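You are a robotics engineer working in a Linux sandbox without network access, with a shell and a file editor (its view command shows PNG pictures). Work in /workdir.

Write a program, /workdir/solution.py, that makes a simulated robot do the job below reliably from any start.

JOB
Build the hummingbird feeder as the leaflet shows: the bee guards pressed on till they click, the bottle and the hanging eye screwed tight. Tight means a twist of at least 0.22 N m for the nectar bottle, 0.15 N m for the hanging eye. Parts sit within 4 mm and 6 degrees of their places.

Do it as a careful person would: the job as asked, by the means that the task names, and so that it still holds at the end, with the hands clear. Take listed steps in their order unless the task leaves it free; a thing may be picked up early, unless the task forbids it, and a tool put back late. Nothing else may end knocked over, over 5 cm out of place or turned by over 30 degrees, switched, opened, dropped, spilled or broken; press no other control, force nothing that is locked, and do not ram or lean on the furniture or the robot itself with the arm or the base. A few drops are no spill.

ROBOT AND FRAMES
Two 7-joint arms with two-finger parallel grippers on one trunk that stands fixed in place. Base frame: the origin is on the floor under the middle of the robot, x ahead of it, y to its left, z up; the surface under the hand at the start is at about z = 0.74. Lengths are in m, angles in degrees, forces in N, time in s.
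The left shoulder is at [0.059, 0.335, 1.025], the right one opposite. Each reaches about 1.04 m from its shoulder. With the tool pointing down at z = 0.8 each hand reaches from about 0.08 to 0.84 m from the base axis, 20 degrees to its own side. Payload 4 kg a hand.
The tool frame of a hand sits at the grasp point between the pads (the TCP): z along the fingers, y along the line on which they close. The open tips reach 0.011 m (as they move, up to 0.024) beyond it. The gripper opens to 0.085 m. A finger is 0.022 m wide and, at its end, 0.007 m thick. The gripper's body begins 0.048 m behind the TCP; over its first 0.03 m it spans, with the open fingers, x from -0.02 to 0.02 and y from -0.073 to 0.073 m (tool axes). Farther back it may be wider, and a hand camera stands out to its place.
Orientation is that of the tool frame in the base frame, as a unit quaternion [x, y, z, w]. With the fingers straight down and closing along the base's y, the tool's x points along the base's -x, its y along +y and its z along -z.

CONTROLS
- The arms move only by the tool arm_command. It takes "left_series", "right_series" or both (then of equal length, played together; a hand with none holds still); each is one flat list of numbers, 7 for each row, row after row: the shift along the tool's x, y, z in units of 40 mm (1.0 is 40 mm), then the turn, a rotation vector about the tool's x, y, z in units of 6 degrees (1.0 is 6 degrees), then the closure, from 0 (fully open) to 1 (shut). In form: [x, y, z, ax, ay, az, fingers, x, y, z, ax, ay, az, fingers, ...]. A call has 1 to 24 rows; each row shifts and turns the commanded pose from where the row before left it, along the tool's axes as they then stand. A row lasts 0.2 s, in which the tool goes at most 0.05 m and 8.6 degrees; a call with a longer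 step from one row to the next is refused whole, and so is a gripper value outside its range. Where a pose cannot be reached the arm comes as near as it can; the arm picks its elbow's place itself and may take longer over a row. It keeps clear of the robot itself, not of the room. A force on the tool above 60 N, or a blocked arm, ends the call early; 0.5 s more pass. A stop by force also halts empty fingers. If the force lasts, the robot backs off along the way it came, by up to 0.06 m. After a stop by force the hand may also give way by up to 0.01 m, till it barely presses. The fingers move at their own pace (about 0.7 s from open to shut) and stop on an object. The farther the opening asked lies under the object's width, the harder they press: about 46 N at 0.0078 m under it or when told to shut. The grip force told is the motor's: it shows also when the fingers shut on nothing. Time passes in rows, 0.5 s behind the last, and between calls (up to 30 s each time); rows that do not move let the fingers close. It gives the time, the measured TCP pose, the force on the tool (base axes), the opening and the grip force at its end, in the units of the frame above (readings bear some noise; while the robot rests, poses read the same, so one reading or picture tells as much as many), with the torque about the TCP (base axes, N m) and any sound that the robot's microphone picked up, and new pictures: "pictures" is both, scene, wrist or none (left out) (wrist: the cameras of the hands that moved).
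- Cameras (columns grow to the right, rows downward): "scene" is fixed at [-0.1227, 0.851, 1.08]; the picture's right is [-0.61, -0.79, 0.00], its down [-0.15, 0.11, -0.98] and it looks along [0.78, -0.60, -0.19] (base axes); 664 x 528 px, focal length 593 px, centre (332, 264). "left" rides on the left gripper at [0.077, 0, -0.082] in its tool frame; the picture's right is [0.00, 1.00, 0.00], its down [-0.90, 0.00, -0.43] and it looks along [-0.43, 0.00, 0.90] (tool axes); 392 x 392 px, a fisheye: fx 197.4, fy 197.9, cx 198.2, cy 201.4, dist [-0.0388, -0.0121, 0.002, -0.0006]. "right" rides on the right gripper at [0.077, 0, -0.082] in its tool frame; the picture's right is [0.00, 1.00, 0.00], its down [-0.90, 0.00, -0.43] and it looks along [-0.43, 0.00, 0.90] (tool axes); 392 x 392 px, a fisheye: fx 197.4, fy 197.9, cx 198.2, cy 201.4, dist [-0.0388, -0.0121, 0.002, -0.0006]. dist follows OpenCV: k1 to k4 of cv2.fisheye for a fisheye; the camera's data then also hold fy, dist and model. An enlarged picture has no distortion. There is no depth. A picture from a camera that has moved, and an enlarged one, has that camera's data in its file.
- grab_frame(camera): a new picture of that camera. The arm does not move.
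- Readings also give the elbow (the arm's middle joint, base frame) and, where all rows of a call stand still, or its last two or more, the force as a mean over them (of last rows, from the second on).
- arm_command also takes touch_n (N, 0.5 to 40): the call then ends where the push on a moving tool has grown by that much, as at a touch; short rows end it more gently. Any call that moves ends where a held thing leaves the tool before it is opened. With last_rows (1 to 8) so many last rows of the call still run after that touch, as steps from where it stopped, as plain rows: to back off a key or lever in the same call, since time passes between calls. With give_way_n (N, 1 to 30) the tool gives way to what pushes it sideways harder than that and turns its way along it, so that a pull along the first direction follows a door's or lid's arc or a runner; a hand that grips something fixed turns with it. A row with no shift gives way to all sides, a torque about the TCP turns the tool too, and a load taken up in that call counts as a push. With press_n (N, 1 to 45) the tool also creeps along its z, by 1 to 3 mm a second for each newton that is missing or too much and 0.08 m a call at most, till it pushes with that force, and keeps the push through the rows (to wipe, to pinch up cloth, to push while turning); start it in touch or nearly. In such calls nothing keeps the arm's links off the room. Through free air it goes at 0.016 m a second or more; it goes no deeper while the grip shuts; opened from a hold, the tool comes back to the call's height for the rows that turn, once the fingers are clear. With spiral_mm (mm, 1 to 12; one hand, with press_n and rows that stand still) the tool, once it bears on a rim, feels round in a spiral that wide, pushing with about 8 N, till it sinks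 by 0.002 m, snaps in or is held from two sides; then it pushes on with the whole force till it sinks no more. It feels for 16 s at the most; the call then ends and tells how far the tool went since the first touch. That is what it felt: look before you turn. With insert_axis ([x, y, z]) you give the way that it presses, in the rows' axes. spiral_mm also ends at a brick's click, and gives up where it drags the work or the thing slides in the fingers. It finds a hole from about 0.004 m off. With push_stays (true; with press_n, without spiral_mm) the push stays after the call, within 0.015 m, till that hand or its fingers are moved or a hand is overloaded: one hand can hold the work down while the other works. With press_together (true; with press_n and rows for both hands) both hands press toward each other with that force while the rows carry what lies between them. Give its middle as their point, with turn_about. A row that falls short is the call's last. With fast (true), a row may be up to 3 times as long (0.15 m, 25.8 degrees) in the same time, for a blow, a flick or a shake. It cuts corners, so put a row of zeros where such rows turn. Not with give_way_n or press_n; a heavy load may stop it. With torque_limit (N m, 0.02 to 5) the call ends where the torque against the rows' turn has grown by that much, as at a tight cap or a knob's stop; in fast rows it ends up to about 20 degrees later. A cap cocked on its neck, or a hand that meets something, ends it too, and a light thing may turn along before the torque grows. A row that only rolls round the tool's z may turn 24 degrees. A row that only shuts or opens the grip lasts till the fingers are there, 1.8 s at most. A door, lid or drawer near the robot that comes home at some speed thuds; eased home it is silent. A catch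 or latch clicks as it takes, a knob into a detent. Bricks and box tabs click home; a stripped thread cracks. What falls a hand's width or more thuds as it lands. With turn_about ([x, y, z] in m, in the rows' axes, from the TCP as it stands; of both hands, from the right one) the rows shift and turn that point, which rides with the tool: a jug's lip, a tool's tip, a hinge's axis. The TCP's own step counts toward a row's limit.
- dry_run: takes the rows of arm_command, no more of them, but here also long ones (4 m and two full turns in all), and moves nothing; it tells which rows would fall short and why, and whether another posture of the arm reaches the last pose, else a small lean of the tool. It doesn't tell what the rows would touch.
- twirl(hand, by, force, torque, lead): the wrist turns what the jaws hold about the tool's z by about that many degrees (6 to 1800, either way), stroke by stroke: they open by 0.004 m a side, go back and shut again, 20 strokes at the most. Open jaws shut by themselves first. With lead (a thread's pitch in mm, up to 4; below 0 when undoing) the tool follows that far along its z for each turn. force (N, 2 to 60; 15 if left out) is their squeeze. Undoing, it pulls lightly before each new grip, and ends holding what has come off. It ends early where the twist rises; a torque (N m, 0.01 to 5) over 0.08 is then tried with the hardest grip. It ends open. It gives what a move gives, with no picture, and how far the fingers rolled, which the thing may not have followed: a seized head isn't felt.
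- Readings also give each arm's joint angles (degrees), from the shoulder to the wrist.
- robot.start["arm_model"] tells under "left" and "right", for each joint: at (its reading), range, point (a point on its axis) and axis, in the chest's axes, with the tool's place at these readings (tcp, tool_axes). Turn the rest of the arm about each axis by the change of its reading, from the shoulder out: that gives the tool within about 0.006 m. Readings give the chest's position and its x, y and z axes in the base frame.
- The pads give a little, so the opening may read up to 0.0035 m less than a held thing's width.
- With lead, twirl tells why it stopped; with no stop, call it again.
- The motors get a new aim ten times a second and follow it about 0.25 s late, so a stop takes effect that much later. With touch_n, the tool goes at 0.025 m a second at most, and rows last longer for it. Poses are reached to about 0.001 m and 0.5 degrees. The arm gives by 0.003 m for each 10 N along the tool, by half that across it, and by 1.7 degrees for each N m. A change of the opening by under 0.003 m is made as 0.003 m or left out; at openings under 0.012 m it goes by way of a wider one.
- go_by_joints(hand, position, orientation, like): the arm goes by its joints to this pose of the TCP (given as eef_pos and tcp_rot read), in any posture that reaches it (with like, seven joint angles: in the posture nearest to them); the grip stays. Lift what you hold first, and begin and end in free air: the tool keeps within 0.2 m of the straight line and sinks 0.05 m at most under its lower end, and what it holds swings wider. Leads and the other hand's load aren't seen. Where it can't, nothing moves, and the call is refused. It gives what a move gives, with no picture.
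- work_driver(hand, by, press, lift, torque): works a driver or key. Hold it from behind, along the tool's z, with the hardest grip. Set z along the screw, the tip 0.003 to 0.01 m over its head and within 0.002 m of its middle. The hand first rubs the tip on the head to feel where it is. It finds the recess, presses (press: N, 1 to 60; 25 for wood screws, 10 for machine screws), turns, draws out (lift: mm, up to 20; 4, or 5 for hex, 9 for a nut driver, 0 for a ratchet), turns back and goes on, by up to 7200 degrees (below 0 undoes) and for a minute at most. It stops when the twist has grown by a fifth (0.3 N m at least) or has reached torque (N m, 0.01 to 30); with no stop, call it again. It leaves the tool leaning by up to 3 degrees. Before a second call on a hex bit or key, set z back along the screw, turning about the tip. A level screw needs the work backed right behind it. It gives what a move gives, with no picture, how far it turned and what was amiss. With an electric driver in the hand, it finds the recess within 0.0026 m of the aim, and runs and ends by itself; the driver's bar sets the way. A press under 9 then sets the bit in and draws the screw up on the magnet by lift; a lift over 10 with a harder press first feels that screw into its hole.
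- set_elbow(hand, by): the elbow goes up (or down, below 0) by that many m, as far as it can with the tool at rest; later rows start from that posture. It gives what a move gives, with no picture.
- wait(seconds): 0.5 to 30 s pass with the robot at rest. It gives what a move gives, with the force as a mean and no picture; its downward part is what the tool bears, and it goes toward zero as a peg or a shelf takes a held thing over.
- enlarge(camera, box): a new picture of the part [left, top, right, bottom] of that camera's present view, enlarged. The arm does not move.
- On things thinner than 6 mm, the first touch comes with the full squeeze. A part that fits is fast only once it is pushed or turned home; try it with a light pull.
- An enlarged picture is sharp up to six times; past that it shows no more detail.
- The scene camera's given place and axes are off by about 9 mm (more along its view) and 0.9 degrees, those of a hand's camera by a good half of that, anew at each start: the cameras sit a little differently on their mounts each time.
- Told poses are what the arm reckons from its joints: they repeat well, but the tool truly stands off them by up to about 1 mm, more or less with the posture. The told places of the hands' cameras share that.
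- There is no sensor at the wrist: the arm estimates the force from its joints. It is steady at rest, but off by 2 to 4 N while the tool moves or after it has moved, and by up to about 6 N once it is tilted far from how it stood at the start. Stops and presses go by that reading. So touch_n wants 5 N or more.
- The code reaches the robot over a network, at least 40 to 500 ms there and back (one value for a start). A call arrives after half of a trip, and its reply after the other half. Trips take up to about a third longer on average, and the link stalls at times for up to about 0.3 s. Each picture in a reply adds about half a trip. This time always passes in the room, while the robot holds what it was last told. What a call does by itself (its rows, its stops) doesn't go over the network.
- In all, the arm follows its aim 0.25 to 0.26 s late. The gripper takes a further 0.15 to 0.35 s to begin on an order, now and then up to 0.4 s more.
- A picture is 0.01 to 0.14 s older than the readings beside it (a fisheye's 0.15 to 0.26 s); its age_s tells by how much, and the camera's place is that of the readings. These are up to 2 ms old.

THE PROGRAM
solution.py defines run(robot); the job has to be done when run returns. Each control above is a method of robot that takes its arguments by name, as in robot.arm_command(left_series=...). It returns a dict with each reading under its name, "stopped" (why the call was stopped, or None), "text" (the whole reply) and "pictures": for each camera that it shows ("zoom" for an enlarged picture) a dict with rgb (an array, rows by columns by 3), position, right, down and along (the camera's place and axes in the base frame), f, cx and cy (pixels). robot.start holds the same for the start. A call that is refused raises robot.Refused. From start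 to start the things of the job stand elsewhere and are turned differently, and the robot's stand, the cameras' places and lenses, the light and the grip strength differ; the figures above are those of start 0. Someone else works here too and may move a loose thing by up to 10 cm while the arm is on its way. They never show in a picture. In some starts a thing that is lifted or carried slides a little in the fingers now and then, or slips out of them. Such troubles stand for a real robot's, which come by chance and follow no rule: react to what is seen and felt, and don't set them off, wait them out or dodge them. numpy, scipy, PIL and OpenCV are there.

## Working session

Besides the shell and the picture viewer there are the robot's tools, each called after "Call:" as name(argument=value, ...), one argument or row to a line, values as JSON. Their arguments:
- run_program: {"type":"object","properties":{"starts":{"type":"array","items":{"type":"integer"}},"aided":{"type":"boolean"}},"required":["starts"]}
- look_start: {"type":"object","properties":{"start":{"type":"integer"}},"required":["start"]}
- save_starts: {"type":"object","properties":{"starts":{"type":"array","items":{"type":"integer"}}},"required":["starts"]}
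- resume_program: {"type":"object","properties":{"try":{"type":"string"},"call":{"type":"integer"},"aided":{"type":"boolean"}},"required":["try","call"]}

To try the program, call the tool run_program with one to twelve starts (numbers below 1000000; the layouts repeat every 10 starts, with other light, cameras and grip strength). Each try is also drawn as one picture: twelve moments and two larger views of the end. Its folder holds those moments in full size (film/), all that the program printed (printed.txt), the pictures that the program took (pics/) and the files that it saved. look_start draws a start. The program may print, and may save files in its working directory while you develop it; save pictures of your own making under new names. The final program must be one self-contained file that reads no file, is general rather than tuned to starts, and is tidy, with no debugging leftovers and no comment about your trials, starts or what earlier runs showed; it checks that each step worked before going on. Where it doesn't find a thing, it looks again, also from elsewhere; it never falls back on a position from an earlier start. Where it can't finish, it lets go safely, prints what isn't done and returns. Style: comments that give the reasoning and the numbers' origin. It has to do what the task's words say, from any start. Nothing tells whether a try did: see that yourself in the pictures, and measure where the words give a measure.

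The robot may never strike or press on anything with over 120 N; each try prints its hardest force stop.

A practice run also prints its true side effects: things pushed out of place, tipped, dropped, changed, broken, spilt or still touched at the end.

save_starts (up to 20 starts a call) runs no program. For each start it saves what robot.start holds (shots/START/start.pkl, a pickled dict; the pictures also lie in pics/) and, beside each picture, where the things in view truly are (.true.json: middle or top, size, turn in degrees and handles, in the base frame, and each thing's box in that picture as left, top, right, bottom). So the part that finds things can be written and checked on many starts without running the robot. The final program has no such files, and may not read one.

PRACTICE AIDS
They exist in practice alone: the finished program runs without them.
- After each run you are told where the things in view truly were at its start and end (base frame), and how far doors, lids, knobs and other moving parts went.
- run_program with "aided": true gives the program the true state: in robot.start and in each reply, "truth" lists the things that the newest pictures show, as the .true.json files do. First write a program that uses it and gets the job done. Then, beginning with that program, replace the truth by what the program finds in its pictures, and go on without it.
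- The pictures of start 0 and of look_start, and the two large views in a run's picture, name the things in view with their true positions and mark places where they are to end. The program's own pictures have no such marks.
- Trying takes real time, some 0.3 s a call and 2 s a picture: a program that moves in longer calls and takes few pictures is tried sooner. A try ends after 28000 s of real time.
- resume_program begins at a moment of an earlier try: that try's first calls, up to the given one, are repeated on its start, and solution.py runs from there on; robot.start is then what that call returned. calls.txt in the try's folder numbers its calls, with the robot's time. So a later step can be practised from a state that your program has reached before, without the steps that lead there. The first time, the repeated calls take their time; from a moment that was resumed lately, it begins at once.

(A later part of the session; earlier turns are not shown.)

View /workdir/pics/scenes.png

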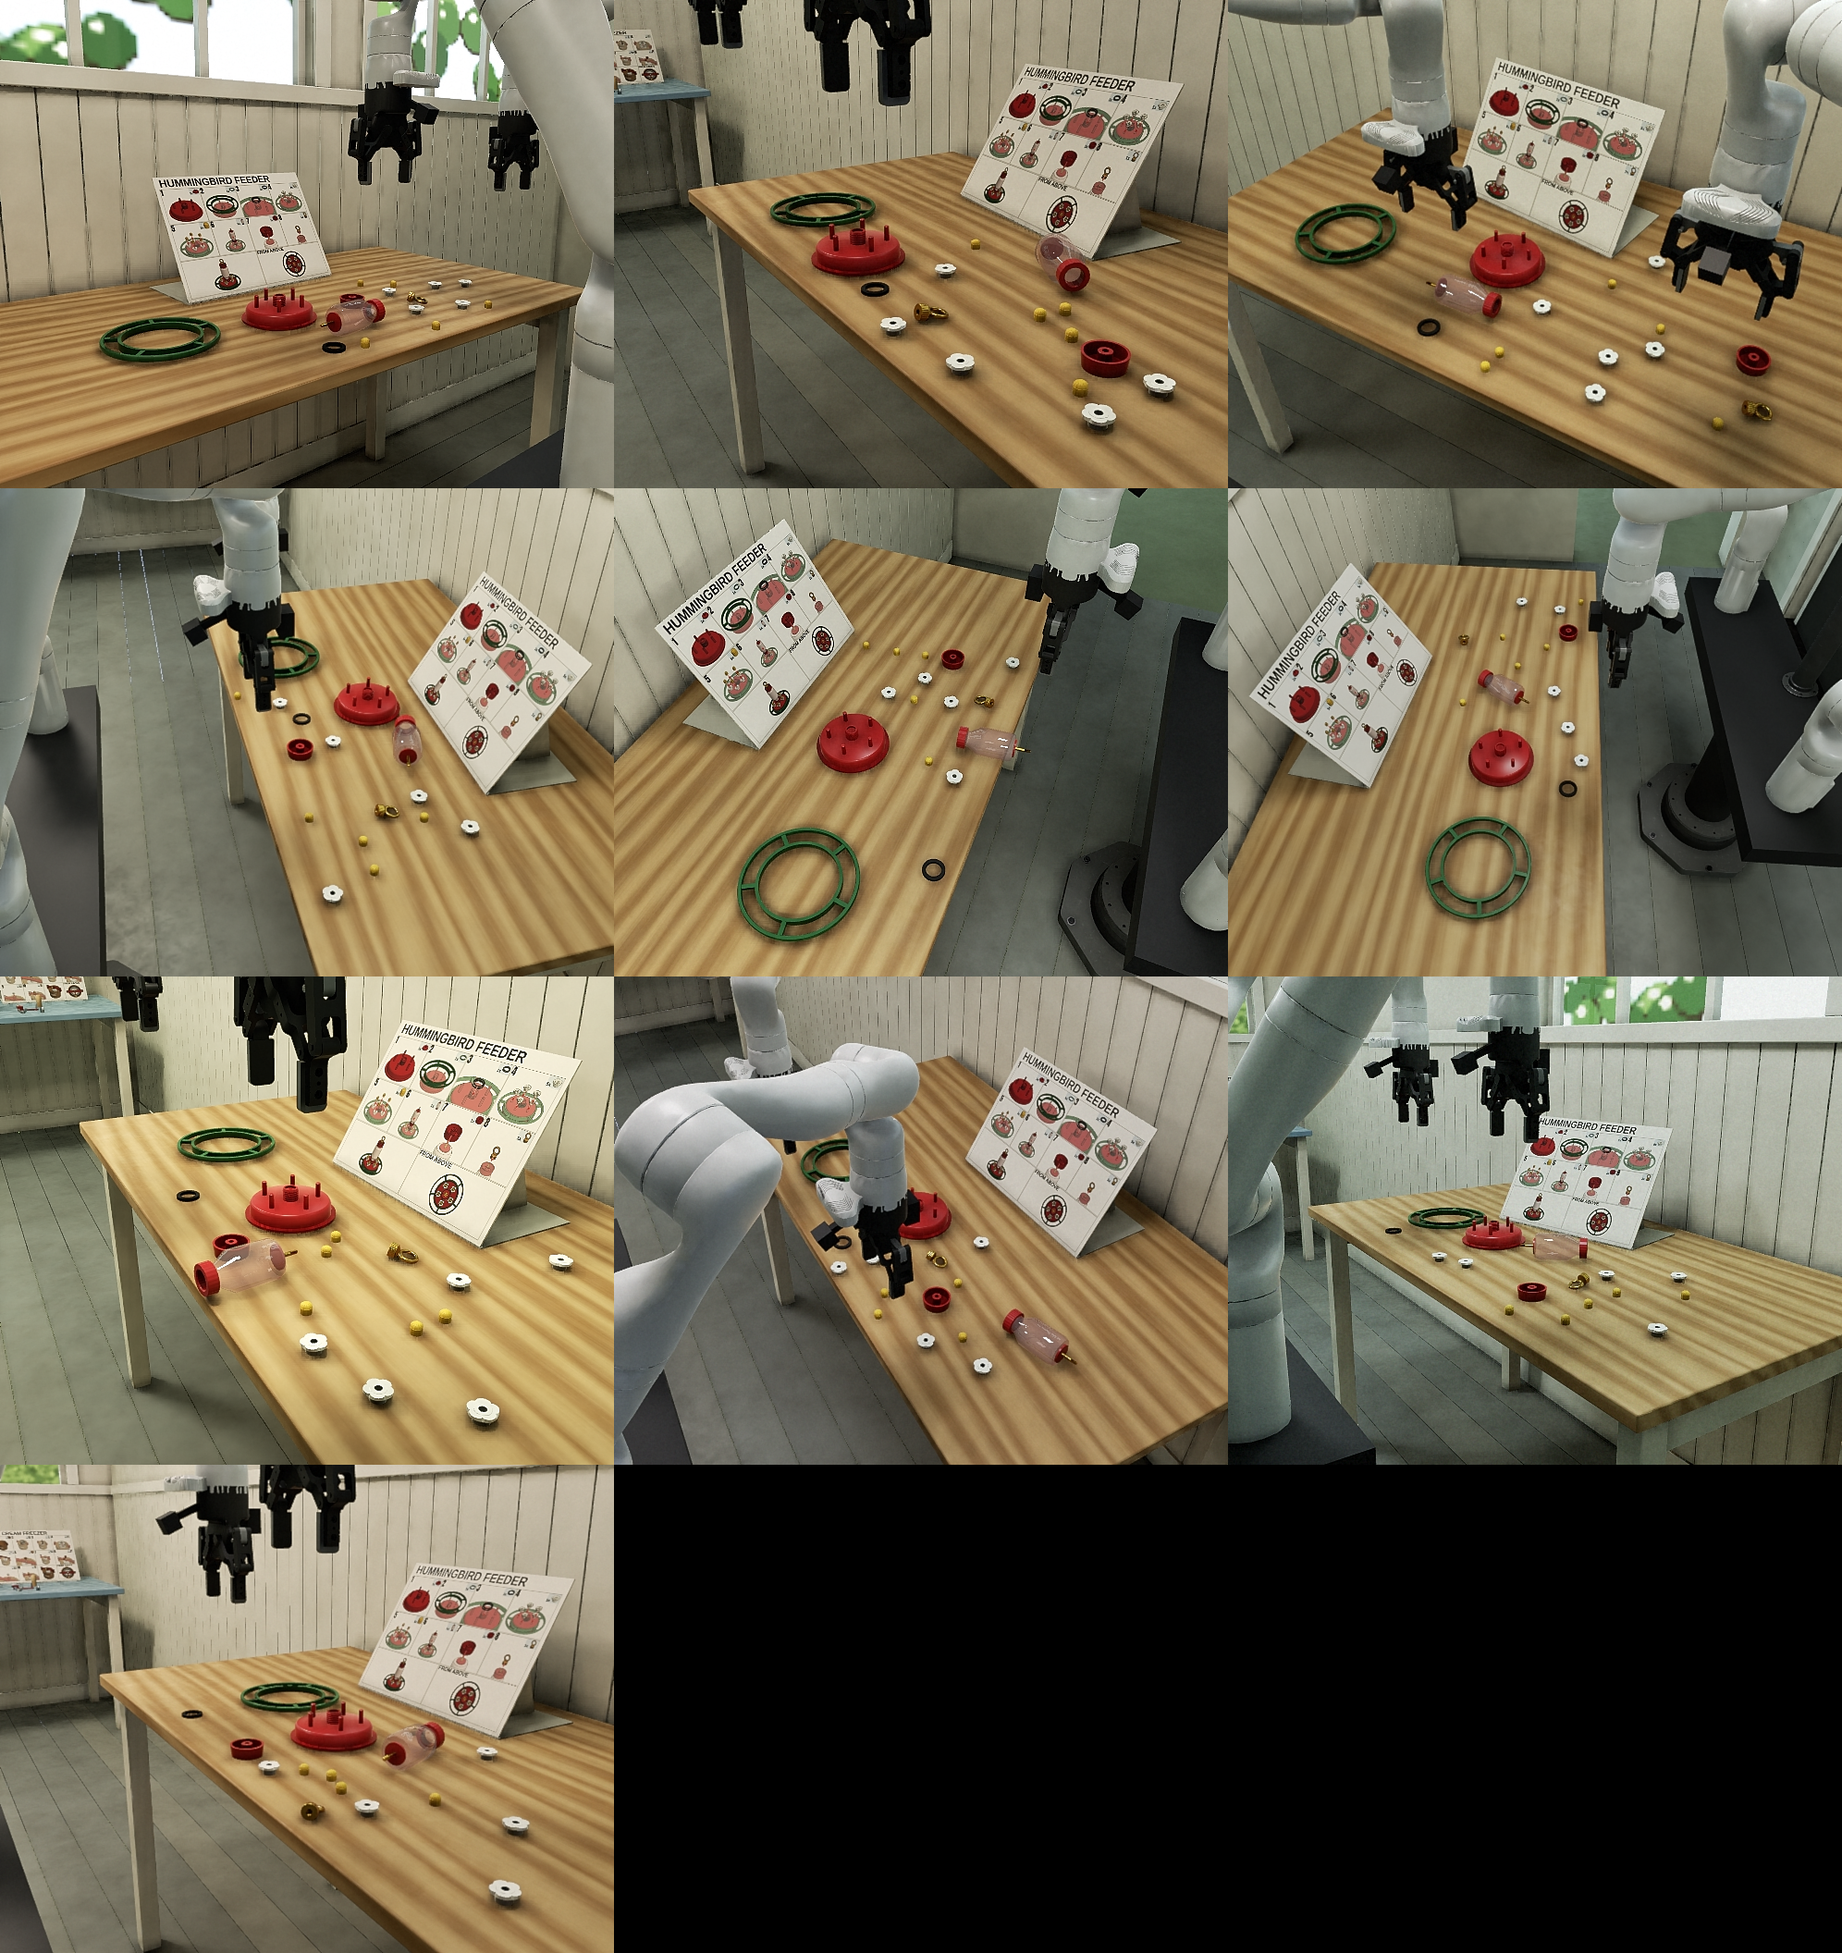

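View /workdir/pics/wrists.png

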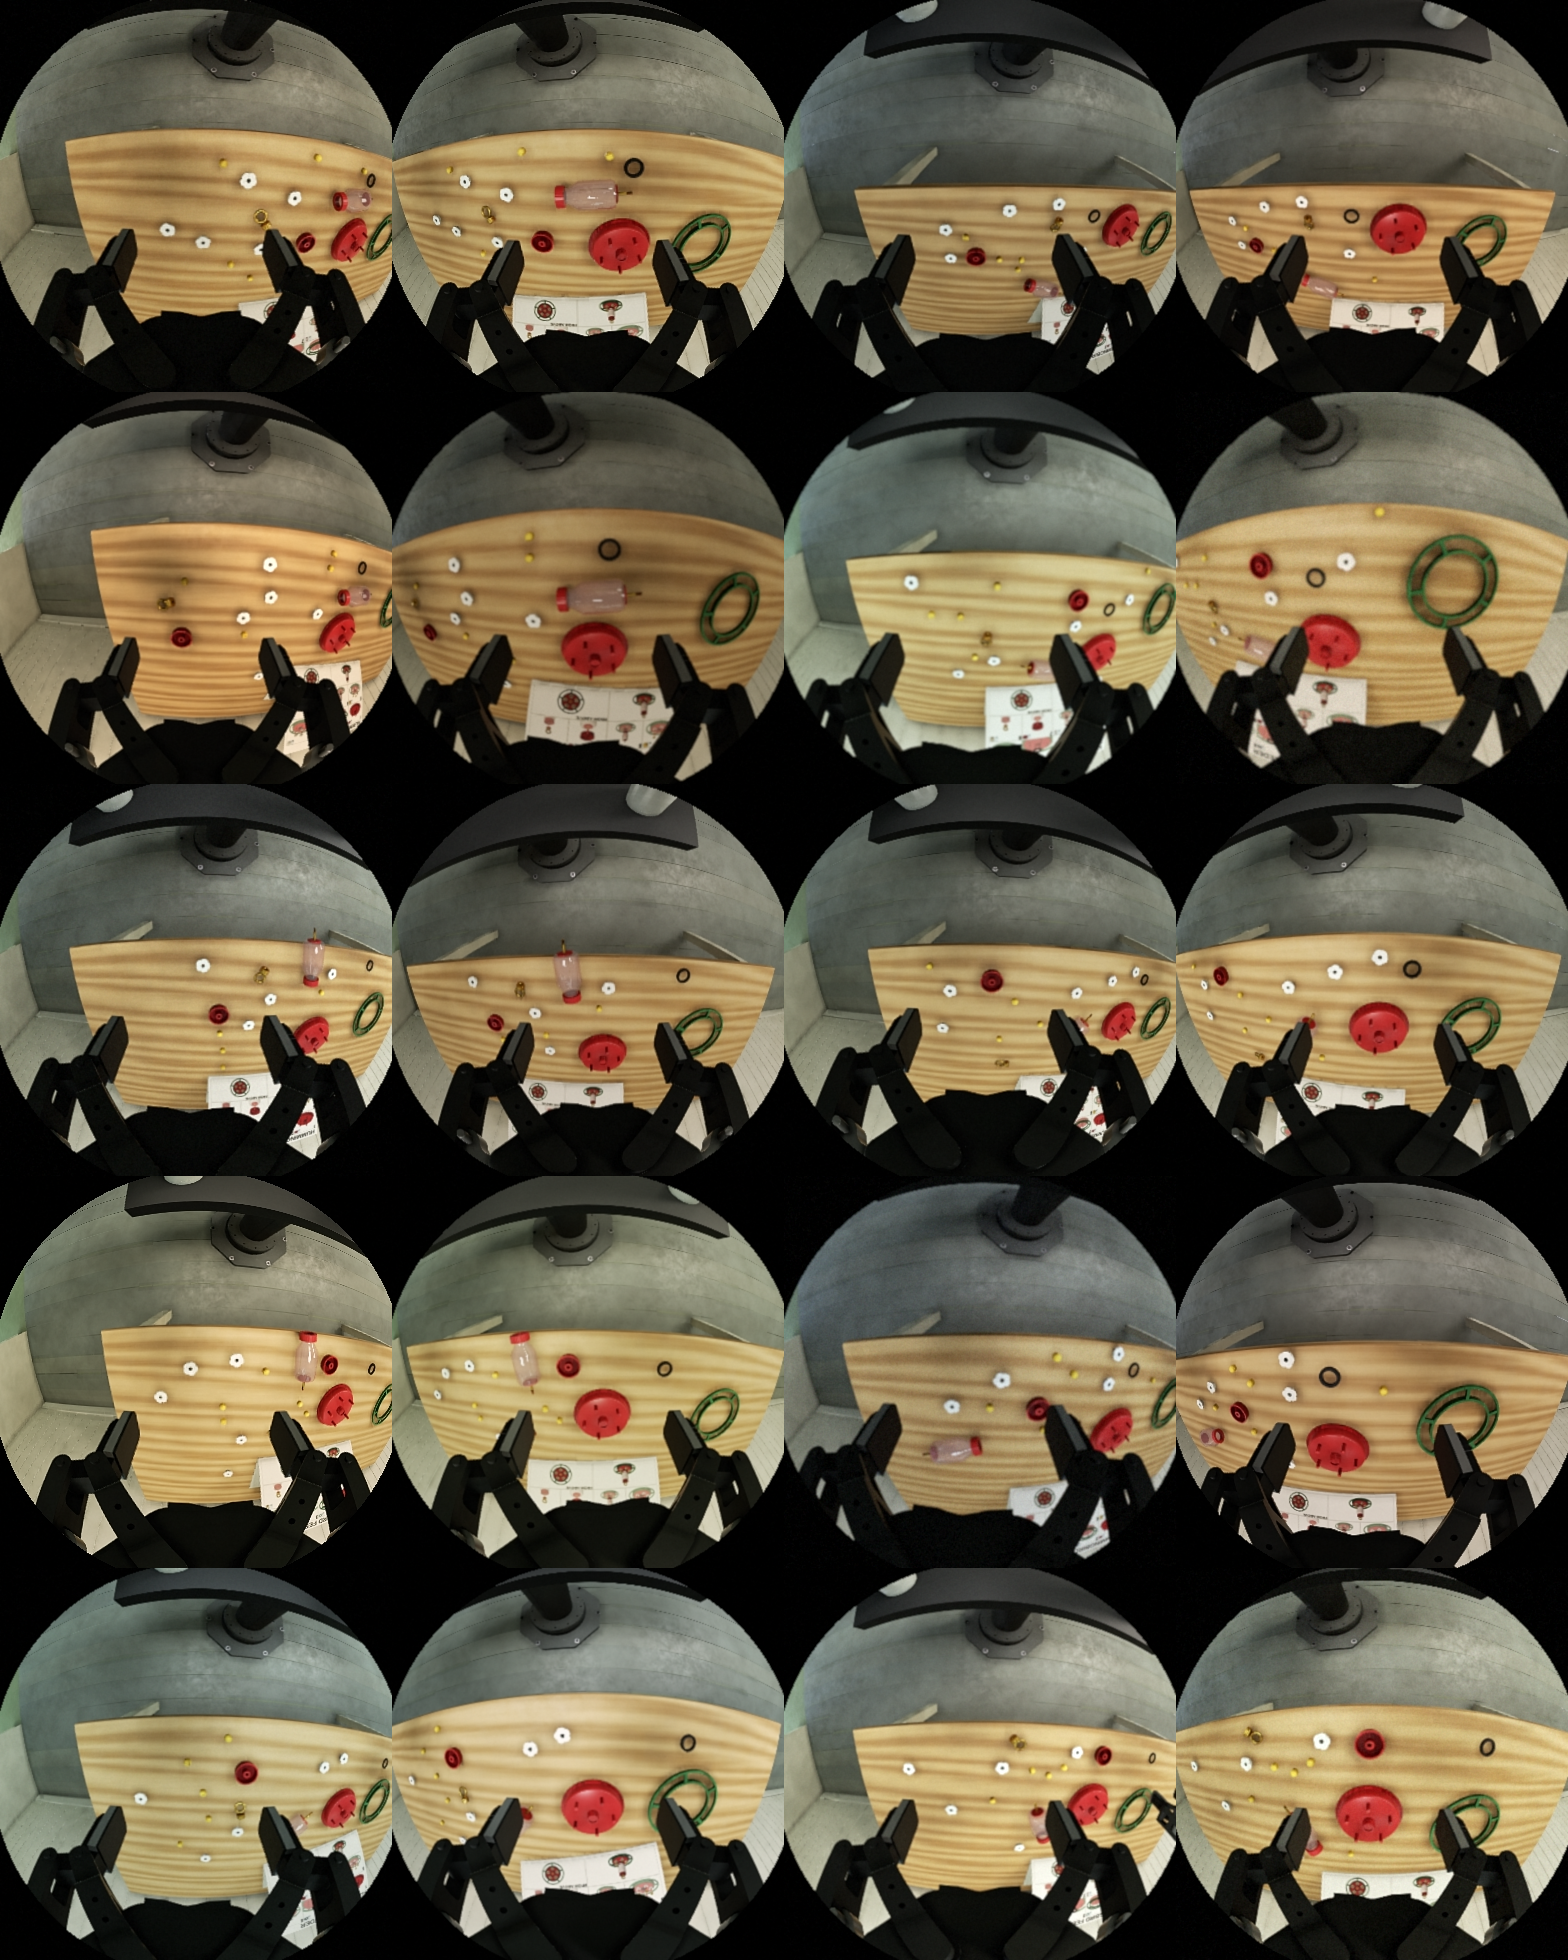

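```bash
cd /workdir && python3 -c "
import json,pickle
for i in range(20):
    T={}
    for c in ['scene','left','right']:
        for t in json.load(open(f'shots/{i}/pics/000_{c}.true.json'))['things']:
            T[(t['name'],tuple(t['centre']))]=t
    d=pickle.load(open(f'shots/{i}/start.pkl','rb'))
    print('start',i,len(T),d['left_eef_pos'],d['right_eef_pos'],d['pictures']['scene']['position'],d['pictures']['scene']['f'],d['pictures']['left']['f'])
    if i<10:
      for k in sorted(T):
        t=T[k]
        print('   ',t['name'],t['centre'],t['size'] if t['name'] not in ('bee guard',) or i<3 else '',t['yaw'],t['tilt'])
"
```

```text
start 0 16 [0.5109, 0.1863, 1.0273] [0.5098, -0.1881, 0.9988] [-0.1227  0.851   1.08  ] 593.4 197.4
    ant moat [0.706, 0.077, 0.75] [0.054, 0.053, 0.02] -106.0 0
    bee guard [0.497, 0.055, 0.747] [0.016, 0.016, 0.015] -147.0 0
    bee guard [0.51, 0.224, 0.747] [0.016, 0.016, 0.015] 60.0 0
    bee guard [0.521, -0.144, 0.747] [0.016, 0.016, 0.015] -50.0 0
    bee guard [0.763, -0.11, 0.747] [0.016, 0.016, 0.015] 180.0 0
    bee guard [0.817, -0.051, 0.747] [0.016, 0.016, 0.015] 140.0 0
    feeder base [0.72, 0.257, 0.767] [0.148, 0.148, 0.054] 91.0 0
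    feeder flower [0.551, -0.096, 0.747] [0.032, 0.03, 0.014] 89.0 0
    feeder flower [0.585, 0.01, 0.747] [0.032, 0.03, 0.014] 26.0 0
    feeder flower [0.66, -0.252, 0.747] [0.032, 0.03, 0.014] 138.0 0
    feeder flower [0.691, -0.178, 0.747] [0.032, 0.03, 0.014] -15.0 0
    feeder flower [0.715, -0.046, 0.747] [0.032, 0.03, 0.014] 58.0 0
    gasket [0.534, 0.274, 0.743] [0.04, 0.04, 0.006] 100.0 0
    hanging eye [0.636, -0.054, 0.748] [0.033, 0.022, 0.045] -54.0 105
    nectar bottle [0.58, 0.196, 0.769] [0.058, 0.058, 0.145] -86.0 90
    perch ring [0.74, 0.492, 0.747] [0.203, 0.203, 0.014] -136.0 0
start 1 16 [0.4249, 0.1759, 1.0864] [0.4208, -0.1857, 1.066] [ 0.1867 -0.6269  1.1269] 705.9 197.4
    ant moat [0.703, -0.202, 0.75] [0.054, 0.053, 0.02] -178.0 0
    bee guard [0.641, -0.226, 0.747] [0.016, 0.016, 0.015] -74.0 0
    bee guard [0.716, -0.139, 0.747] [0.016, 0.016, 0.015] 88.0 0
    bee guard [0.723, -0.077, 0.747] [0.016, 0.016, 0.015] 175.0 0
    bee guard [0.761, -0.083, 0.747] [0.016, 0.016, 0.015] -113.0 0
    bee guard [0.813, 0.177, 0.747] [0.016, 0.016, 0.015] -59.0 0
    feeder base [0.626, 0.237, 0.767] [0.148, 0.148, 0.054] -2.0 0
    feeder flower [0.547, -0.004, 0.747] [0.032, 0.03, 0.014] -20.0 0
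    feeder flower [0.563, -0.123, 0.747] [0.032, 0.03, 0.014] 166.0 0
    feeder flower [0.615, -0.274, 0.747] [0.032, 0.03, 0.014] 170.0 0
    feeder flower [0.703, 0.107, 0.747] [0.032, 0.03, 0.014] -171.0 0
    feeder flower [0.709, -0.27, 0.747] [0.032, 0.03, 0.014] -161.0 0
    gasket [0.59, 0.118, 0.743] [0.04, 0.04, 0.006] -75.0 0
    hanging eye [0.611, 0.003, 0.748] [0.033, 0.022, 0.045] 84.0 105
    nectar bottle [0.843, 0.014, 0.769] [0.058, 0.058, 0.145] -118.0 90
    perch ring [0.687, 0.497, 0.747] [0.203, 0.203, 0.014] 41.0 0
start 2 16 [0.5307, 0.2458, 0.9972] [0.5119, -0.1817, 1.0447] [-0.0676 -0.2587  1.5291] 691.5 197.4
    ant moat [0.73, -0.224, 0.75] [0.054, 0.053, 0.02] -21.0 0
    bee guard [0.503, 0.147, 0.747] [0.016, 0.016, 0.015] 48.0 0
    bee guard [0.541, 0.144, 0.747] [0.016, 0.016, 0.015] -100.0 0
    bee guard [0.583, -0.212, 0.747] [0.016, 0.016, 0.015] -7.0 0
    bee guard [0.726, -0.067, 0.747] [0.016, 0.016, 0.015] -117.0 0
    bee guard [0.792, 0.054, 0.747] [0.016, 0.016, 0.015] 92.0 0
    feeder base [0.749, 0.257, 0.767] [0.148, 0.148, 0.054] 78.0 0
    feeder flower [0.54, -0.031, 0.747] [0.032, 0.03, 0.014] -40.0 0
    feeder flower [0.618, -0.018, 0.747] [0.032, 0.03, 0.014] -31.0 0
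    feeder flower [0.668, 0.135, 0.747] [0.032, 0.03, 0.014] -19.0 0
    feeder flower [0.672, -0.077, 0.747] [0.032, 0.03, 0.014] 163.0 0
    feeder flower [0.892, 0.005, 0.747] [0.032, 0.03, 0.014] -42.0 0
    gasket [0.531, 0.283, 0.743] [0.04, 0.04, 0.006] 111.0 0
    hanging eye [0.637, -0.259, 0.748] [0.033, 0.022, 0.045] 25.0 105
    nectar bottle [0.607, 0.267, 0.769] [0.058, 0.058, 0.145] -86.0 90
    perch ring [0.663, 0.594, 0.747] [0.203, 0.203, 0.014] -72.0 0
start 3 16 [0.5399, 0.3196, 1.002] [0.4379, -0.1404, 1.0551] [ 0.2839 -0.9576  1.5676] 725.3 197.4
    ant moat [0.562, 0.09, 0.75] [0.054, 0.053, 0.02] -48.0 0
    bee guard [0.476, 0.326, 0.747]  -58.0 0
    bee guard [0.529, -0.105, 0.747]  63.0 0
    bee guard [0.6, -0.253, 0.747]  95.0 0
    bee guard [0.604, -0.185, 0.747]  173.0 0
    bee guard [0.729, -0.156, 0.747]  90.0 0
    feeder base [0.748, 0.215, 0.767] [0.148, 0.148, 0.054] 87.0 0
    feeder flower [0.518, -0.288, 0.747] [0.032, 0.03, 0.014] -133.0 0
    feeder flower [0.562, 0.268, 0.747] [0.032, 0.03, 0.014] -116.0 0
    feeder flower [0.635, 0.1, 0.747] [0.032, 0.03, 0.014] 102.0 0
    feeder flower [0.74, -0.105, 0.747] [0.032, 0.03, 0.014] 84.0 0
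    feeder flower [0.795, -0.203, 0.747] [0.032, 0.03, 0.014] -172.0 0
    gasket [0.595, 0.206, 0.743] [0.04, 0.04, 0.006] 160.0 0
    hanging eye [0.672, -0.126, 0.748] [0.033, 0.022, 0.045] 82.0 105
    nectar bottle [0.769, 0.032, 0.769] [0.058, 0.058, 0.145] 71.0 90
    perch ring [0.607, 0.479, 0.747] [0.203, 0.203, 0.014] 81.0 0
start 4 16 [0.4103, 0.2085, 1.081] [0.4408, -0.1317, 1.0895] [0.36   0.869  1.6228] 598.8 197.4
    ant moat [0.652, -0.075, 0.75] [0.054, 0.053, 0.02] -63.0 0
    bee guard [0.596, 0.227, 0.747]  136.0 0
    bee guard [0.688, 0.078, 0.747]  162.0 0
    bee guard [0.719, -0.069, 0.747]  5.0 0
    bee guard [0.787, -0.055, 0.747]  29.0 0
    bee guard [0.865, -0.049, 0.747]  -87.0 0
    feeder base [0.756, 0.242, 0.767] [0.148, 0.148, 0.054] 43.0 0
    feeder flower [0.518, -0.117, 0.747] [0.032, 0.03, 0.014] -110.0 0
    feeder flower [0.535, 0.248, 0.747] [0.032, 0.03, 0.014] -134.0 0
    feeder flower [0.609, 0.059, 0.747] [0.032, 0.03, 0.014] 142.0 0
    feeder flower [0.689, 0.009, 0.747] [0.032, 0.03, 0.014] 64.0 0
    feeder flower [0.746, 0.083, 0.747] [0.032, 0.03, 0.014] -112.0 0
    gasket [0.503, 0.443, 0.743] [0.04, 0.04, 0.006] 20.0 0
    hanging eye [0.545, 0.025, 0.748] [0.033, 0.022, 0.045] 69.0 105
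    nectar bottle [0.484, 0.154, 0.769] [0.058, 0.058, 0.145] 6.0 90
    perch ring [0.704, 0.548, 0.747] [0.203, 0.203, 0.014] -25.0 0
start 5 16 [0.4727, 0.2681, 1.0395] [0.4263, -0.172, 1.0803] [0.5726 0.8936 1.6265] 511.4 197.4
    ant moat [0.543, -0.153, 0.75] [0.054, 0.053, 0.02] 108.0 0
    bee guard [0.508, -0.299, 0.747]  -51.0 0
    bee guard [0.601, -0.093, 0.747]  39.0 0
    bee guard [0.674, -0.015, 0.747]  41.0 0
    bee guard [0.725, -0.126, 0.747]  147.0 0
    bee guard [0.798, 0.122, 0.747]  131.0 0
    feeder base [0.686, 0.282, 0.767] [0.148, 0.148, 0.054] -66.0 0
    feeder flower [0.505, 0.28, 0.747] [0.032, 0.03, 0.014] 6.0 0
    feeder flower [0.537, 0.187, 0.747] [0.032, 0.03, 0.014] -174.0 0
    feeder flower [0.569, -0.253, 0.747] [0.032, 0.03, 0.014] -72.0 0
    feeder flower [0.574, 0.073, 0.747] [0.032, 0.03, 0.014] -89.0 0
    feeder flower [0.684, -0.283, 0.747] [0.032, 0.03, 0.014] -26.0 0
    gasket [0.533, 0.35, 0.743] [0.04, 0.04, 0.006] -172.0 0
    hanging eye [0.831, -0.112, 0.748] [0.033, 0.022, 0.045] 10.0 105
    nectar bottle [0.693, 0.093, 0.769] [0.058, 0.058, 0.145] -33.0 90
    perch ring [0.702, 0.534, 0.747] [0.203, 0.203, 0.014] -28.0 0
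start 6 16 [0.4472, 0.1063, 1.0725] [0.4593, -0.2904, 1.0729] [ 0.223  -0.7744  1.2059] 725.3 197.4
    ant moat [0.537, 0.053, 0.75] [0.054, 0.053, 0.02] -64.0 0
    bee guard [0.561, -0.136, 0.747]  -78.0 0
    bee guard [0.657, -0.014, 0.747]  -151.0 0
    bee guard [0.658, -0.233, 0.747]  136.0 0
    bee guard [0.693, 0.021, 0.747]  -164.0 0
    bee guard [0.705, -0.228, 0.747]  -26.0 0
    feeder base [0.672, 0.134, 0.767] [0.148, 0.148, 0.054] 6.0 0
    feeder flower [0.532, -0.21, 0.747] [0.032, 0.03, 0.014] 173.0 0
    feeder flower [0.553, -0.312, 0.747] [0.032, 0.03, 0.014] 106.0 0
    feeder flower [0.627, -0.385, 0.747] [0.032, 0.03, 0.014] -6.0 0
    feeder flower [0.769, -0.172, 0.747] [0.032, 0.03, 0.014] -109.0 0
    feeder flower [0.933, -0.194, 0.747] [0.032, 0.03, 0.014] -164.0 0
    gasket [0.546, 0.281, 0.743] [0.04, 0.04, 0.006] 102.0 0
    hanging eye [0.751, -0.073, 0.748] [0.033, 0.022, 0.045] 42.0 105
    nectar bottle [0.528, -0.04, 0.769] [0.058, 0.058, 0.145] -174.0 90
    perch ring [0.702, 0.499, 0.747] [0.203, 0.203, 0.014] 91.0 0
start 7 16 [0.4955, 0.2218, 0.9865] [0.4961, -0.2221, 1.0014] [ 0.2182 -0.8787  1.6716] 725.3 197.4
    ant moat [0.659, -0.1, 0.75] [0.054, 0.053, 0.02] 74.0 0
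    bee guard [0.546, -0.077, 0.747]  -171.0 0
    bee guard [0.581, -0.033, 0.747]  135.0 0
    bee guard [0.595, 0.244, 0.747]  -83.0 0
    bee guard [0.656, -0.201, 0.747]  -143.0 0
    bee guard [0.72, -0.078, 0.747]  132.0 0
    feeder base [0.749, 0.142, 0.767] [0.148, 0.148, 0.054] 24.0 0
    feeder flower [0.53, 0.071, 0.747] [0.032, 0.03, 0.014] 110.0 0
    feeder flower [0.591, -0.18, 0.747] [0.032, 0.03, 0.014] -66.0 0
    feeder flower [0.602, 0.064, 0.747] [0.032, 0.03, 0.014] 132.0 0
    feeder flower [0.65, -0.276, 0.747] [0.032, 0.03, 0.014] -7.0 0
    feeder flower [0.823, -0.001, 0.747] [0.032, 0.03, 0.014] -113.0 0
    gasket [0.57, 0.147, 0.743] [0.04, 0.04, 0.006] -119.0 0
    hanging eye [0.718, -0.001, 0.748] [0.033, 0.022, 0.045] 26.0 105
    nectar bottle [0.764, -0.29, 0.769] [0.058, 0.058, 0.145] 107.0 90
    perch ring [0.686, 0.417, 0.747] [0.203, 0.203, 0.014] -15.0 0
start 8 16 [0.5155, 0.1737, 1.0372] [0.4671, -0.2784, 1.0602] [-0.0691 -1.1019  1.1729] 725.3 197.4
    ant moat [0.583, -0.166, 0.75] [0.054, 0.053, 0.02] 41.0 0
    bee guard [0.505, -0.211, 0.747]  68.0 0
    bee guard [0.559, -0.297, 0.747]  92.0 0
    bee guard [0.637, -0.262, 0.747]  65.0 0
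    bee guard [0.717, -0.246, 0.747]  -147.0 0
    bee guard [0.814, -0.325, 0.747]  173.0 0
    feeder base [0.714, 0.18, 0.767] [0.148, 0.148, 0.054] -113.0 0
    feeder flower [0.541, 0.12, 0.747] [0.032, 0.03, 0.014] 1.0 0
    feeder flower [0.568, 0.052, 0.747] [0.032, 0.03, 0.014] 164.0 0
    feeder flower [0.653, -0.414, 0.747] [0.032, 0.03, 0.014] -107.0 0
    feeder flower [0.762, -0.166, 0.747] [0.032, 0.03, 0.014] 100.0 0
    feeder flower [0.875, -0.25, 0.747] [0.032, 0.03, 0.014] -42.0 0
    gasket [0.554, 0.389, 0.743] [0.04, 0.04, 0.006] 96.0 0
    hanging eye [0.689, -0.167, 0.748] [0.033, 0.022, 0.045] -79.0 105
    nectar bottle [0.751, -0.004, 0.769] [0.058, 0.058, 0.145] -42.0 90
    perch ring [0.716, 0.415, 0.747] [0.203, 0.203, 0.014] -4.0 0
start 9 16 [0.5017, 0.2095, 0.9988] [0.4435, -0.1192, 1.0877] [ 0.0968 -0.7126  1.112 ] 725.3 197.4
    ant moat [0.528, 0.202, 0.75] [0.054, 0.053, 0.02] 23.0 0
    bee guard [0.566, 0.087, 0.747]  -174.0 0
    bee guard [0.576, 0.002, 0.747]  -103.0 0
    bee guard [0.589, 0.047, 0.747]  92.0 0
    bee guard [0.663, -0.094, 0.747]  50.0 0
    bee guard [0.826, 0.151, 0.747]  -96.0 0
    feeder base [0.69, 0.2, 0.767] [0.148, 0.148, 0.054] -90.0 0
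    feeder flower [0.522, 0.115, 0.747] [0.032, 0.03, 0.014] -104.0 0
    feeder flower [0.566, -0.074, 0.747] [0.032, 0.03, 0.014] 84.0 0
    feeder flower [0.57, -0.306, 0.747] [0.032, 0.03, 0.014] 89.0 0
    feeder flower [0.693, -0.205, 0.747] [0.032, 0.03, 0.014] -10.0 0
    feeder flower [0.848, -0.001, 0.747] [0.032, 0.03, 0.014] -114.0 0
    gasket [0.53, 0.447, 0.743] [0.04, 0.04, 0.006] -104.0 0
    hanging eye [0.506, -0.038, 0.748] [0.033, 0.022, 0.045] 137.0 105
    nectar bottle [0.726, 0.041, 0.769] [0.058, 0.058, 0.145] 20.0 90
    perch ring [0.743, 0.448, 0.747] [0.203, 0.203, 0.014] 51.0 0
start 10 16 [0.471, 0.2705, 1.0771] [0.5125, -0.1817, 1.0055] [-0.0242  0.7678  1.4359] 697.3 197.4
start 11 16 [0.5171, 0.1665, 1.009] [0.4826, -0.2494, 1.055] [-0.0095 -0.3226  1.3794] 663.1 197.4
start 12 16 [0.4872, 0.2393, 0.9934] [0.4415, -0.1302, 1.0765] [ 0.0921 -0.6464  1.0954] 662.9 197.4
start 13 16 [0.4591, 0.2911, 1.0672] [0.4312, -0.1602, 1.0833] [0.3222 0.8359 1.5344] 649.0 197.4
start 14 16 [0.5192, 0.3513, 1.0087] [0.514, -0.177, 0.9922] [0.2188 0.9254 1.4979] 571.6 197.4
start 15 16 [0.4222, 0.1822, 1.08] [0.4366, -0.1438, 1.0511] [0.4206 0.0243 1.8939] 670.5 197.4
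start 16 16 [0.52, 0.1576, 0.9953] [0.453, -0.3007, 1.0419] [ 0.4095 -0.7224  1.4535] 566.1 197.4
start 17 16 [0.4922, 0.2297, 1.0036] [0.5089, -0.1907, 1.0103] [ 0.514  -0.7035  1.4263] 596.7 197.4
start 18 16 [0.5216, 0.1512, 1.0008] [0.4887, -0.238, 1.0637] [ 0.6236 -0.8251  1.4091] 553.7 197.4
start 19 16 [0.4105, 0.2087, 1.0946] [0.436, -0.145, 1.0607] [0.5083 1.0153 1.3937] 651.8 197.4
```

```bash
cd /workdir && cat > solution.py <<'EOF'
import numpy as np
from PIL import Image
def run(robot):
    print([m for m in dir(robot) if not m.startswith('_')])
    k=0
    def z(box,name):
        r=robot.enlarge(camera='scene',box=box)
        p=r['pictures']['zoom']
        print(name,{a:(b if a!='rgb' else b.shape) for a,b in p.items()}, r['text'], list(r.keys()))
        Image.fromarray(p['rgb']).save(name+'.png')
    z([355,40,635,300],'leaf_all')
    z([400,70,510,160],'leaf_a')
    z([490,80,620,180],'leaf_b')
    z([380,115,490,200],'leaf_c')
    z([465,135,595,225],'leaf_d')
    z([365,165,475,250],'leaf_e')
    z([430,185,550,280],'leaf_f')
    z([260,200,370,290],'base')
    z([185,150,305,215],'ring')
    z([200,265,330,360],'bottle')
    z([410,275,460,325],'eye')
    z([380,425,440,475],'flower')
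    z([440,350,500,400],'guard')
EOF
```

```text
(no output)
```

Call:
run_program(
  starts=[6],
)

```text
start 6: the program ran to its end; ended at 4 s after 13 calls; force stops 0; side effects: none; picture: runs/002_start6/film.png
truly, at the start (base frame, m): feeder base middle [0.672, 0.134, 0.767], turned 6.0 degrees; perch ring middle [0.702, 0.499, 0.747], turned 91.0 degrees; gasket middle [0.546, 0.281, 0.743], turned 102.0 degrees; feeder flower middle [0.532, -0.21, 0.747], turned 173.0 degrees; feeder flower middle [0.627, -0.385, 0.747], turned -6.0 degrees; feeder flower middle [0.769, -0.172, 0.747], turned -109.0 degrees; feeder flower middle [0.553, -0.312, 0.747], turned 106.0 degrees; feeder flower middle [0.933, -0.194, 0.747], turned -164.0 degrees; ant moat middle [0.537, 0.053, 0.75], turned -64.0 degrees; bee guard middle [0.705, -0.228, 0.747], turned -26.0 degrees; bee guard middle [0.561, -0.136, 0.747], turned -78.0 degrees; bee guard middle [0.693, 0.021, 0.747], turned -164.0 degrees; bee guard middle [0.657, -0.014, 0.747], turned -151.0 degrees; bee guard middle [0.658, -0.233, 0.747], turned 136.0 degrees; nectar bottle middle [0.528, -0.04, 0.769], turned -174.0 degrees; hanging eye middle [0.751, -0.073, 0.748], turned 42.0 degrees
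truly, at the end (base frame, m): feeder base middle [0.672, 0.134, 0.767], turned 6.0 degrees; perch ring middle [0.702, 0.499, 0.747], turned 91.0 degrees; gasket middle [0.546, 0.281, 0.743], turned 102.0 degrees; feeder flower middle [0.532, -0.21, 0.747], turned 173.0 degrees; feeder flower middle [0.627, -0.385, 0.747], turned -6.0 degrees; feeder flower middle [0.769, -0.172, 0.747], turned -109.0 degrees; feeder flower middle [0.553, -0.312, 0.747], turned 106.0 degrees; feeder flower middle [0.933, -0.194, 0.747], turned -164.0 degrees; ant moat middle [0.537, 0.053, 0.75], turned -64.0 degrees; bee guard middle [0.705, -0.228, 0.747], turned -26.0 degrees; bee guard middle [0.561, -0.136, 0.747], turned -78.0 degrees; bee guard middle [0.693, 0.021, 0.747], turned -164.0 degrees; bee guard middle [0.657, -0.014, 0.747], turned -151.0 degrees; bee guard middle [0.658, -0.233, 0.747], turned 136.0 degrees; nectar bottle middle [0.528, -0.04, 0.769], turned -174.0 degrees; hanging eye middle [0.751, -0.073, 0.748], turned 42.0 degrees
3)} 5.53 times; it has an f, cx and cy of its own ['stopped', 'text', '5.53 times; it has an f, cx and cy of its own', 'pictures']
base {'position': array([ 0.223 , -0.7744,  1.2059]), 'right': array([ 0.8829, -0.4696,  0.    ]), 'down': array([-0.1989, -0.374 , -0.9059]), 'along': array([ 0.4254,  0.7998, -0.4236]), 'f': 4255.3, 'cx': 431.7, 'cy': 375.5, 'age_s': 0.038, 'rgb': (528, 664, 3)} 5.87 times; it has an f, cx and cy of its own ['stopped', 'text', '5.87 times; it has an f, cx and cy of its own', 'pictures']
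ring {'position': array([ 0.223 , -0.7744,  1.2059]), 'right': array([ 0.8829, -0.4696,  0.    ]), 'down': array([-0.1989, -0.374 , -0.9059]), 'along': array([ 0.4254,  0.7998, -0.4236]), 'f': 4013.5, 'cx': 813.4, 'cy': 715.0, 'age_s': 0.036, 'rgb': (528, 664, 3)} 5.53 times; it has an f, cx and cy of its own ['stopped', 'text', '5.53 times; it has an f, cx and cy of its own', 'pictures']
bottle {'position': array([ 0.223 , -0.7744,  1.2059]), 'right': array([ 0.8829, -0.4696,  0.    ]), 'down': array([-0.1989, -0.374 , -0.9059]), 'along': array([ 0.4254,  0.7998, -0.4236]), 'f': 3704.8, 'cx': 674.2, 'cy': 16.3, 'age_s': 0.031, 'rgb': (528, 664, 3)} 5.11 times; it has an f, cx and cy of its own ['stopped', 'text', '5.11 times; it has an f, cx and cy of its own', 'pictures']
eye {'position': array([ 0.223 , -0.7744,  1.2059]), 'right': array([ 0.8829, -0.4696,  0.    ]), 'down': array([-0.1989, -0.374 , -0.9059]), 'along': array([ 0.4254,  0.7998, -0.4236]), 'f': 7659.5, 'cx': -755.7, 'cy': -116.2, 'age_s': 0.052, 'rgb': (528, 664, 3)} 10.56 times; it has an f, cx and cy of its own ['stopped', 'text', '10.56 times; it has an f, cx and cy of its own', 'pictures']
flower {'position': array([ 0.223 , -0.7744,  1.2059]), 'right': array([ 0.8829, -0.4696,  0.    ]), 'down': array([-0.1989, -0.374 , -0.9059]), 'along': array([ 0.4254,  0.7998, -0.4236]), 'f': 7659.5, 'cx': -491.7, 'cy': -1700.2, 'age_s': 0.043, 'rgb': (528, 664, 3)} 10.56 times; it has an f, cx and cy of its own ['stopped', 'text', '10.56 times; it has an f, cx and cy of its own', 'pictures']
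guard {'position': array([ 0.223 , -0.7744,  1.2059]), 'right': array([ 0.8829, -0.4696,  0.    ]), 'down': array([-0.1989, -0.374 , -0.9059]), 'along': array([ 0.4254,  0.7998, -0.4236]), 'f': 7659.5, 'cx': -1125.3, 'cy': -908.2, 'age_s': 0.035, 'rgb': (528, 664, 3)} 10.56 times; it has an f, cx and cy of its own ['stopped', 'text', '10.56 times; it has an f, cx and cy of its own', 'pictures']
```

```bash
cd /workdir && ls runs/002_start6 runs/002_start6/* | head -60; head -c 900 runs/002_start6/printed.txt
```

```text
runs/002_start6/base.png
runs/002_start6/bottle.png
runs/002_start6/calls.txt
runs/002_start6/eye.png
runs/002_start6/film.png
runs/002_start6/flower.png
runs/002_start6/guard.png
runs/002_start6/leaf_a.png
runs/002_start6/leaf_all.png
runs/002_start6/leaf_b.png
runs/002_start6/leaf_c.png
runs/002_start6/leaf_d.png
runs/002_start6/leaf_e.png
runs/002_start6/leaf_f.png
runs/002_start6/printed.txt
runs/002_start6/ring.png
runs/002_start6/solution.py

runs/002_start6:
base.png
bottle.png
calls.txt
eye.png
film
film.png
flower.png
guard.png
leaf_a.png
leaf_all.png
leaf_b.png
leaf_c.png
leaf_d.png
leaf_e.png
leaf_f.png
pics
printed.txt
ring.png
solution.py

runs/002_start6/film:
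00_0s.png
01_0s.png
02_0s.png
03_0s.png
04_0s.png
05_0s.png
06_4s.png
07_4s.png
08_4s.png
09_4s.png
10_4s.png
11_4s.png

runs/002_start6/pics:
000_left.json
000_left.png
000_right.json
000_right.png
000_scene.json
000_scene.png
['Refused', 'start']
leaf_all {'position': array([ 0.223 , -0.7744,  1.2059]), 'right': array([ 0.8829, -0.4696,  0.    ]), 'down': array([-0.1989, -0.374 , -0.9059]), 'along': array([ 0.4254,  0.7998, -0.4236]), 'f': 1473.0, 'cx': 1.0, 'cy': 454.9, 'age_s': 0.051, 'rgb': (528, 664, 3)} 2.03 times; it has an f, cx and cy of its own ['stopped', 'text', '2.03 times; it has an f, cx and cy of its own', 'pictures']
leaf_a {'position': array([ 0.223 , -0.7744,  1.2059]), 'right': array([ 0.8829, -0.4696,  0.    ]), 'down': array([-0.1989, -0.374 , -0.9059]), 'along': array([ 0.4254,  0.7998, -0.4236]), 'f': 4255.3, 'cx': -389.6, 'cy': 1138.1, 'age_s': 0.035, 'rgb': (528, 664, 3)} 5.87 times; it has an f, cx and cy of its own ['stopped', 'text', '5.87 times; it has an f, cx and cy of its own', 'pictures']
leaf_b {'position': array([ 0.223 , -0.7744,  1.2059]), 'right': array([ 0.8829, -0.4696,
```

```bash
cd /workdir && cat > mont.py <<'EOF'
import sys
from PIL import Image, ImageDraw
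def mont(files,out,cols=3,size=None,label=True):
    ims=[Image.open(f).convert('RGB') for f in files]
    if size: ims=[i.resize((int(size),int(size*i.height/i.width)),Image.LANCZOS) for i in ims]
    w=max(i.width for i in ims);h=max(i.height for i in ims)
    rows=(len(ims)+cols-1)//cols
    W=Image.new('RGB',(w*min(cols,len(ims)),h*rows))
    d=ImageDraw.Draw(W)
    for k,i in enumerate(ims):
        W.paste(i,(w*(k%cols),h*(k//cols)))
        if label: d.text((w*(k%cols)+3,h*(k//cols)+3),files[k].split('/')[-1],fill=(0,255,255))
    W.save(out)
if __name__=='__main__':
    mont(sys.argv[4:],sys.argv[1],int(sys.argv[2]),int(sys.argv[3]) or None)
EOF
python3 mont.py pics/a.png 3 0 runs/002_start6/leaf_[a-f].png; python3 mont.py pics/b.png 3 0 runs/002_start6/{base,ring,bottle,eye,flower,guard}.png
```

```text
(no output)
```

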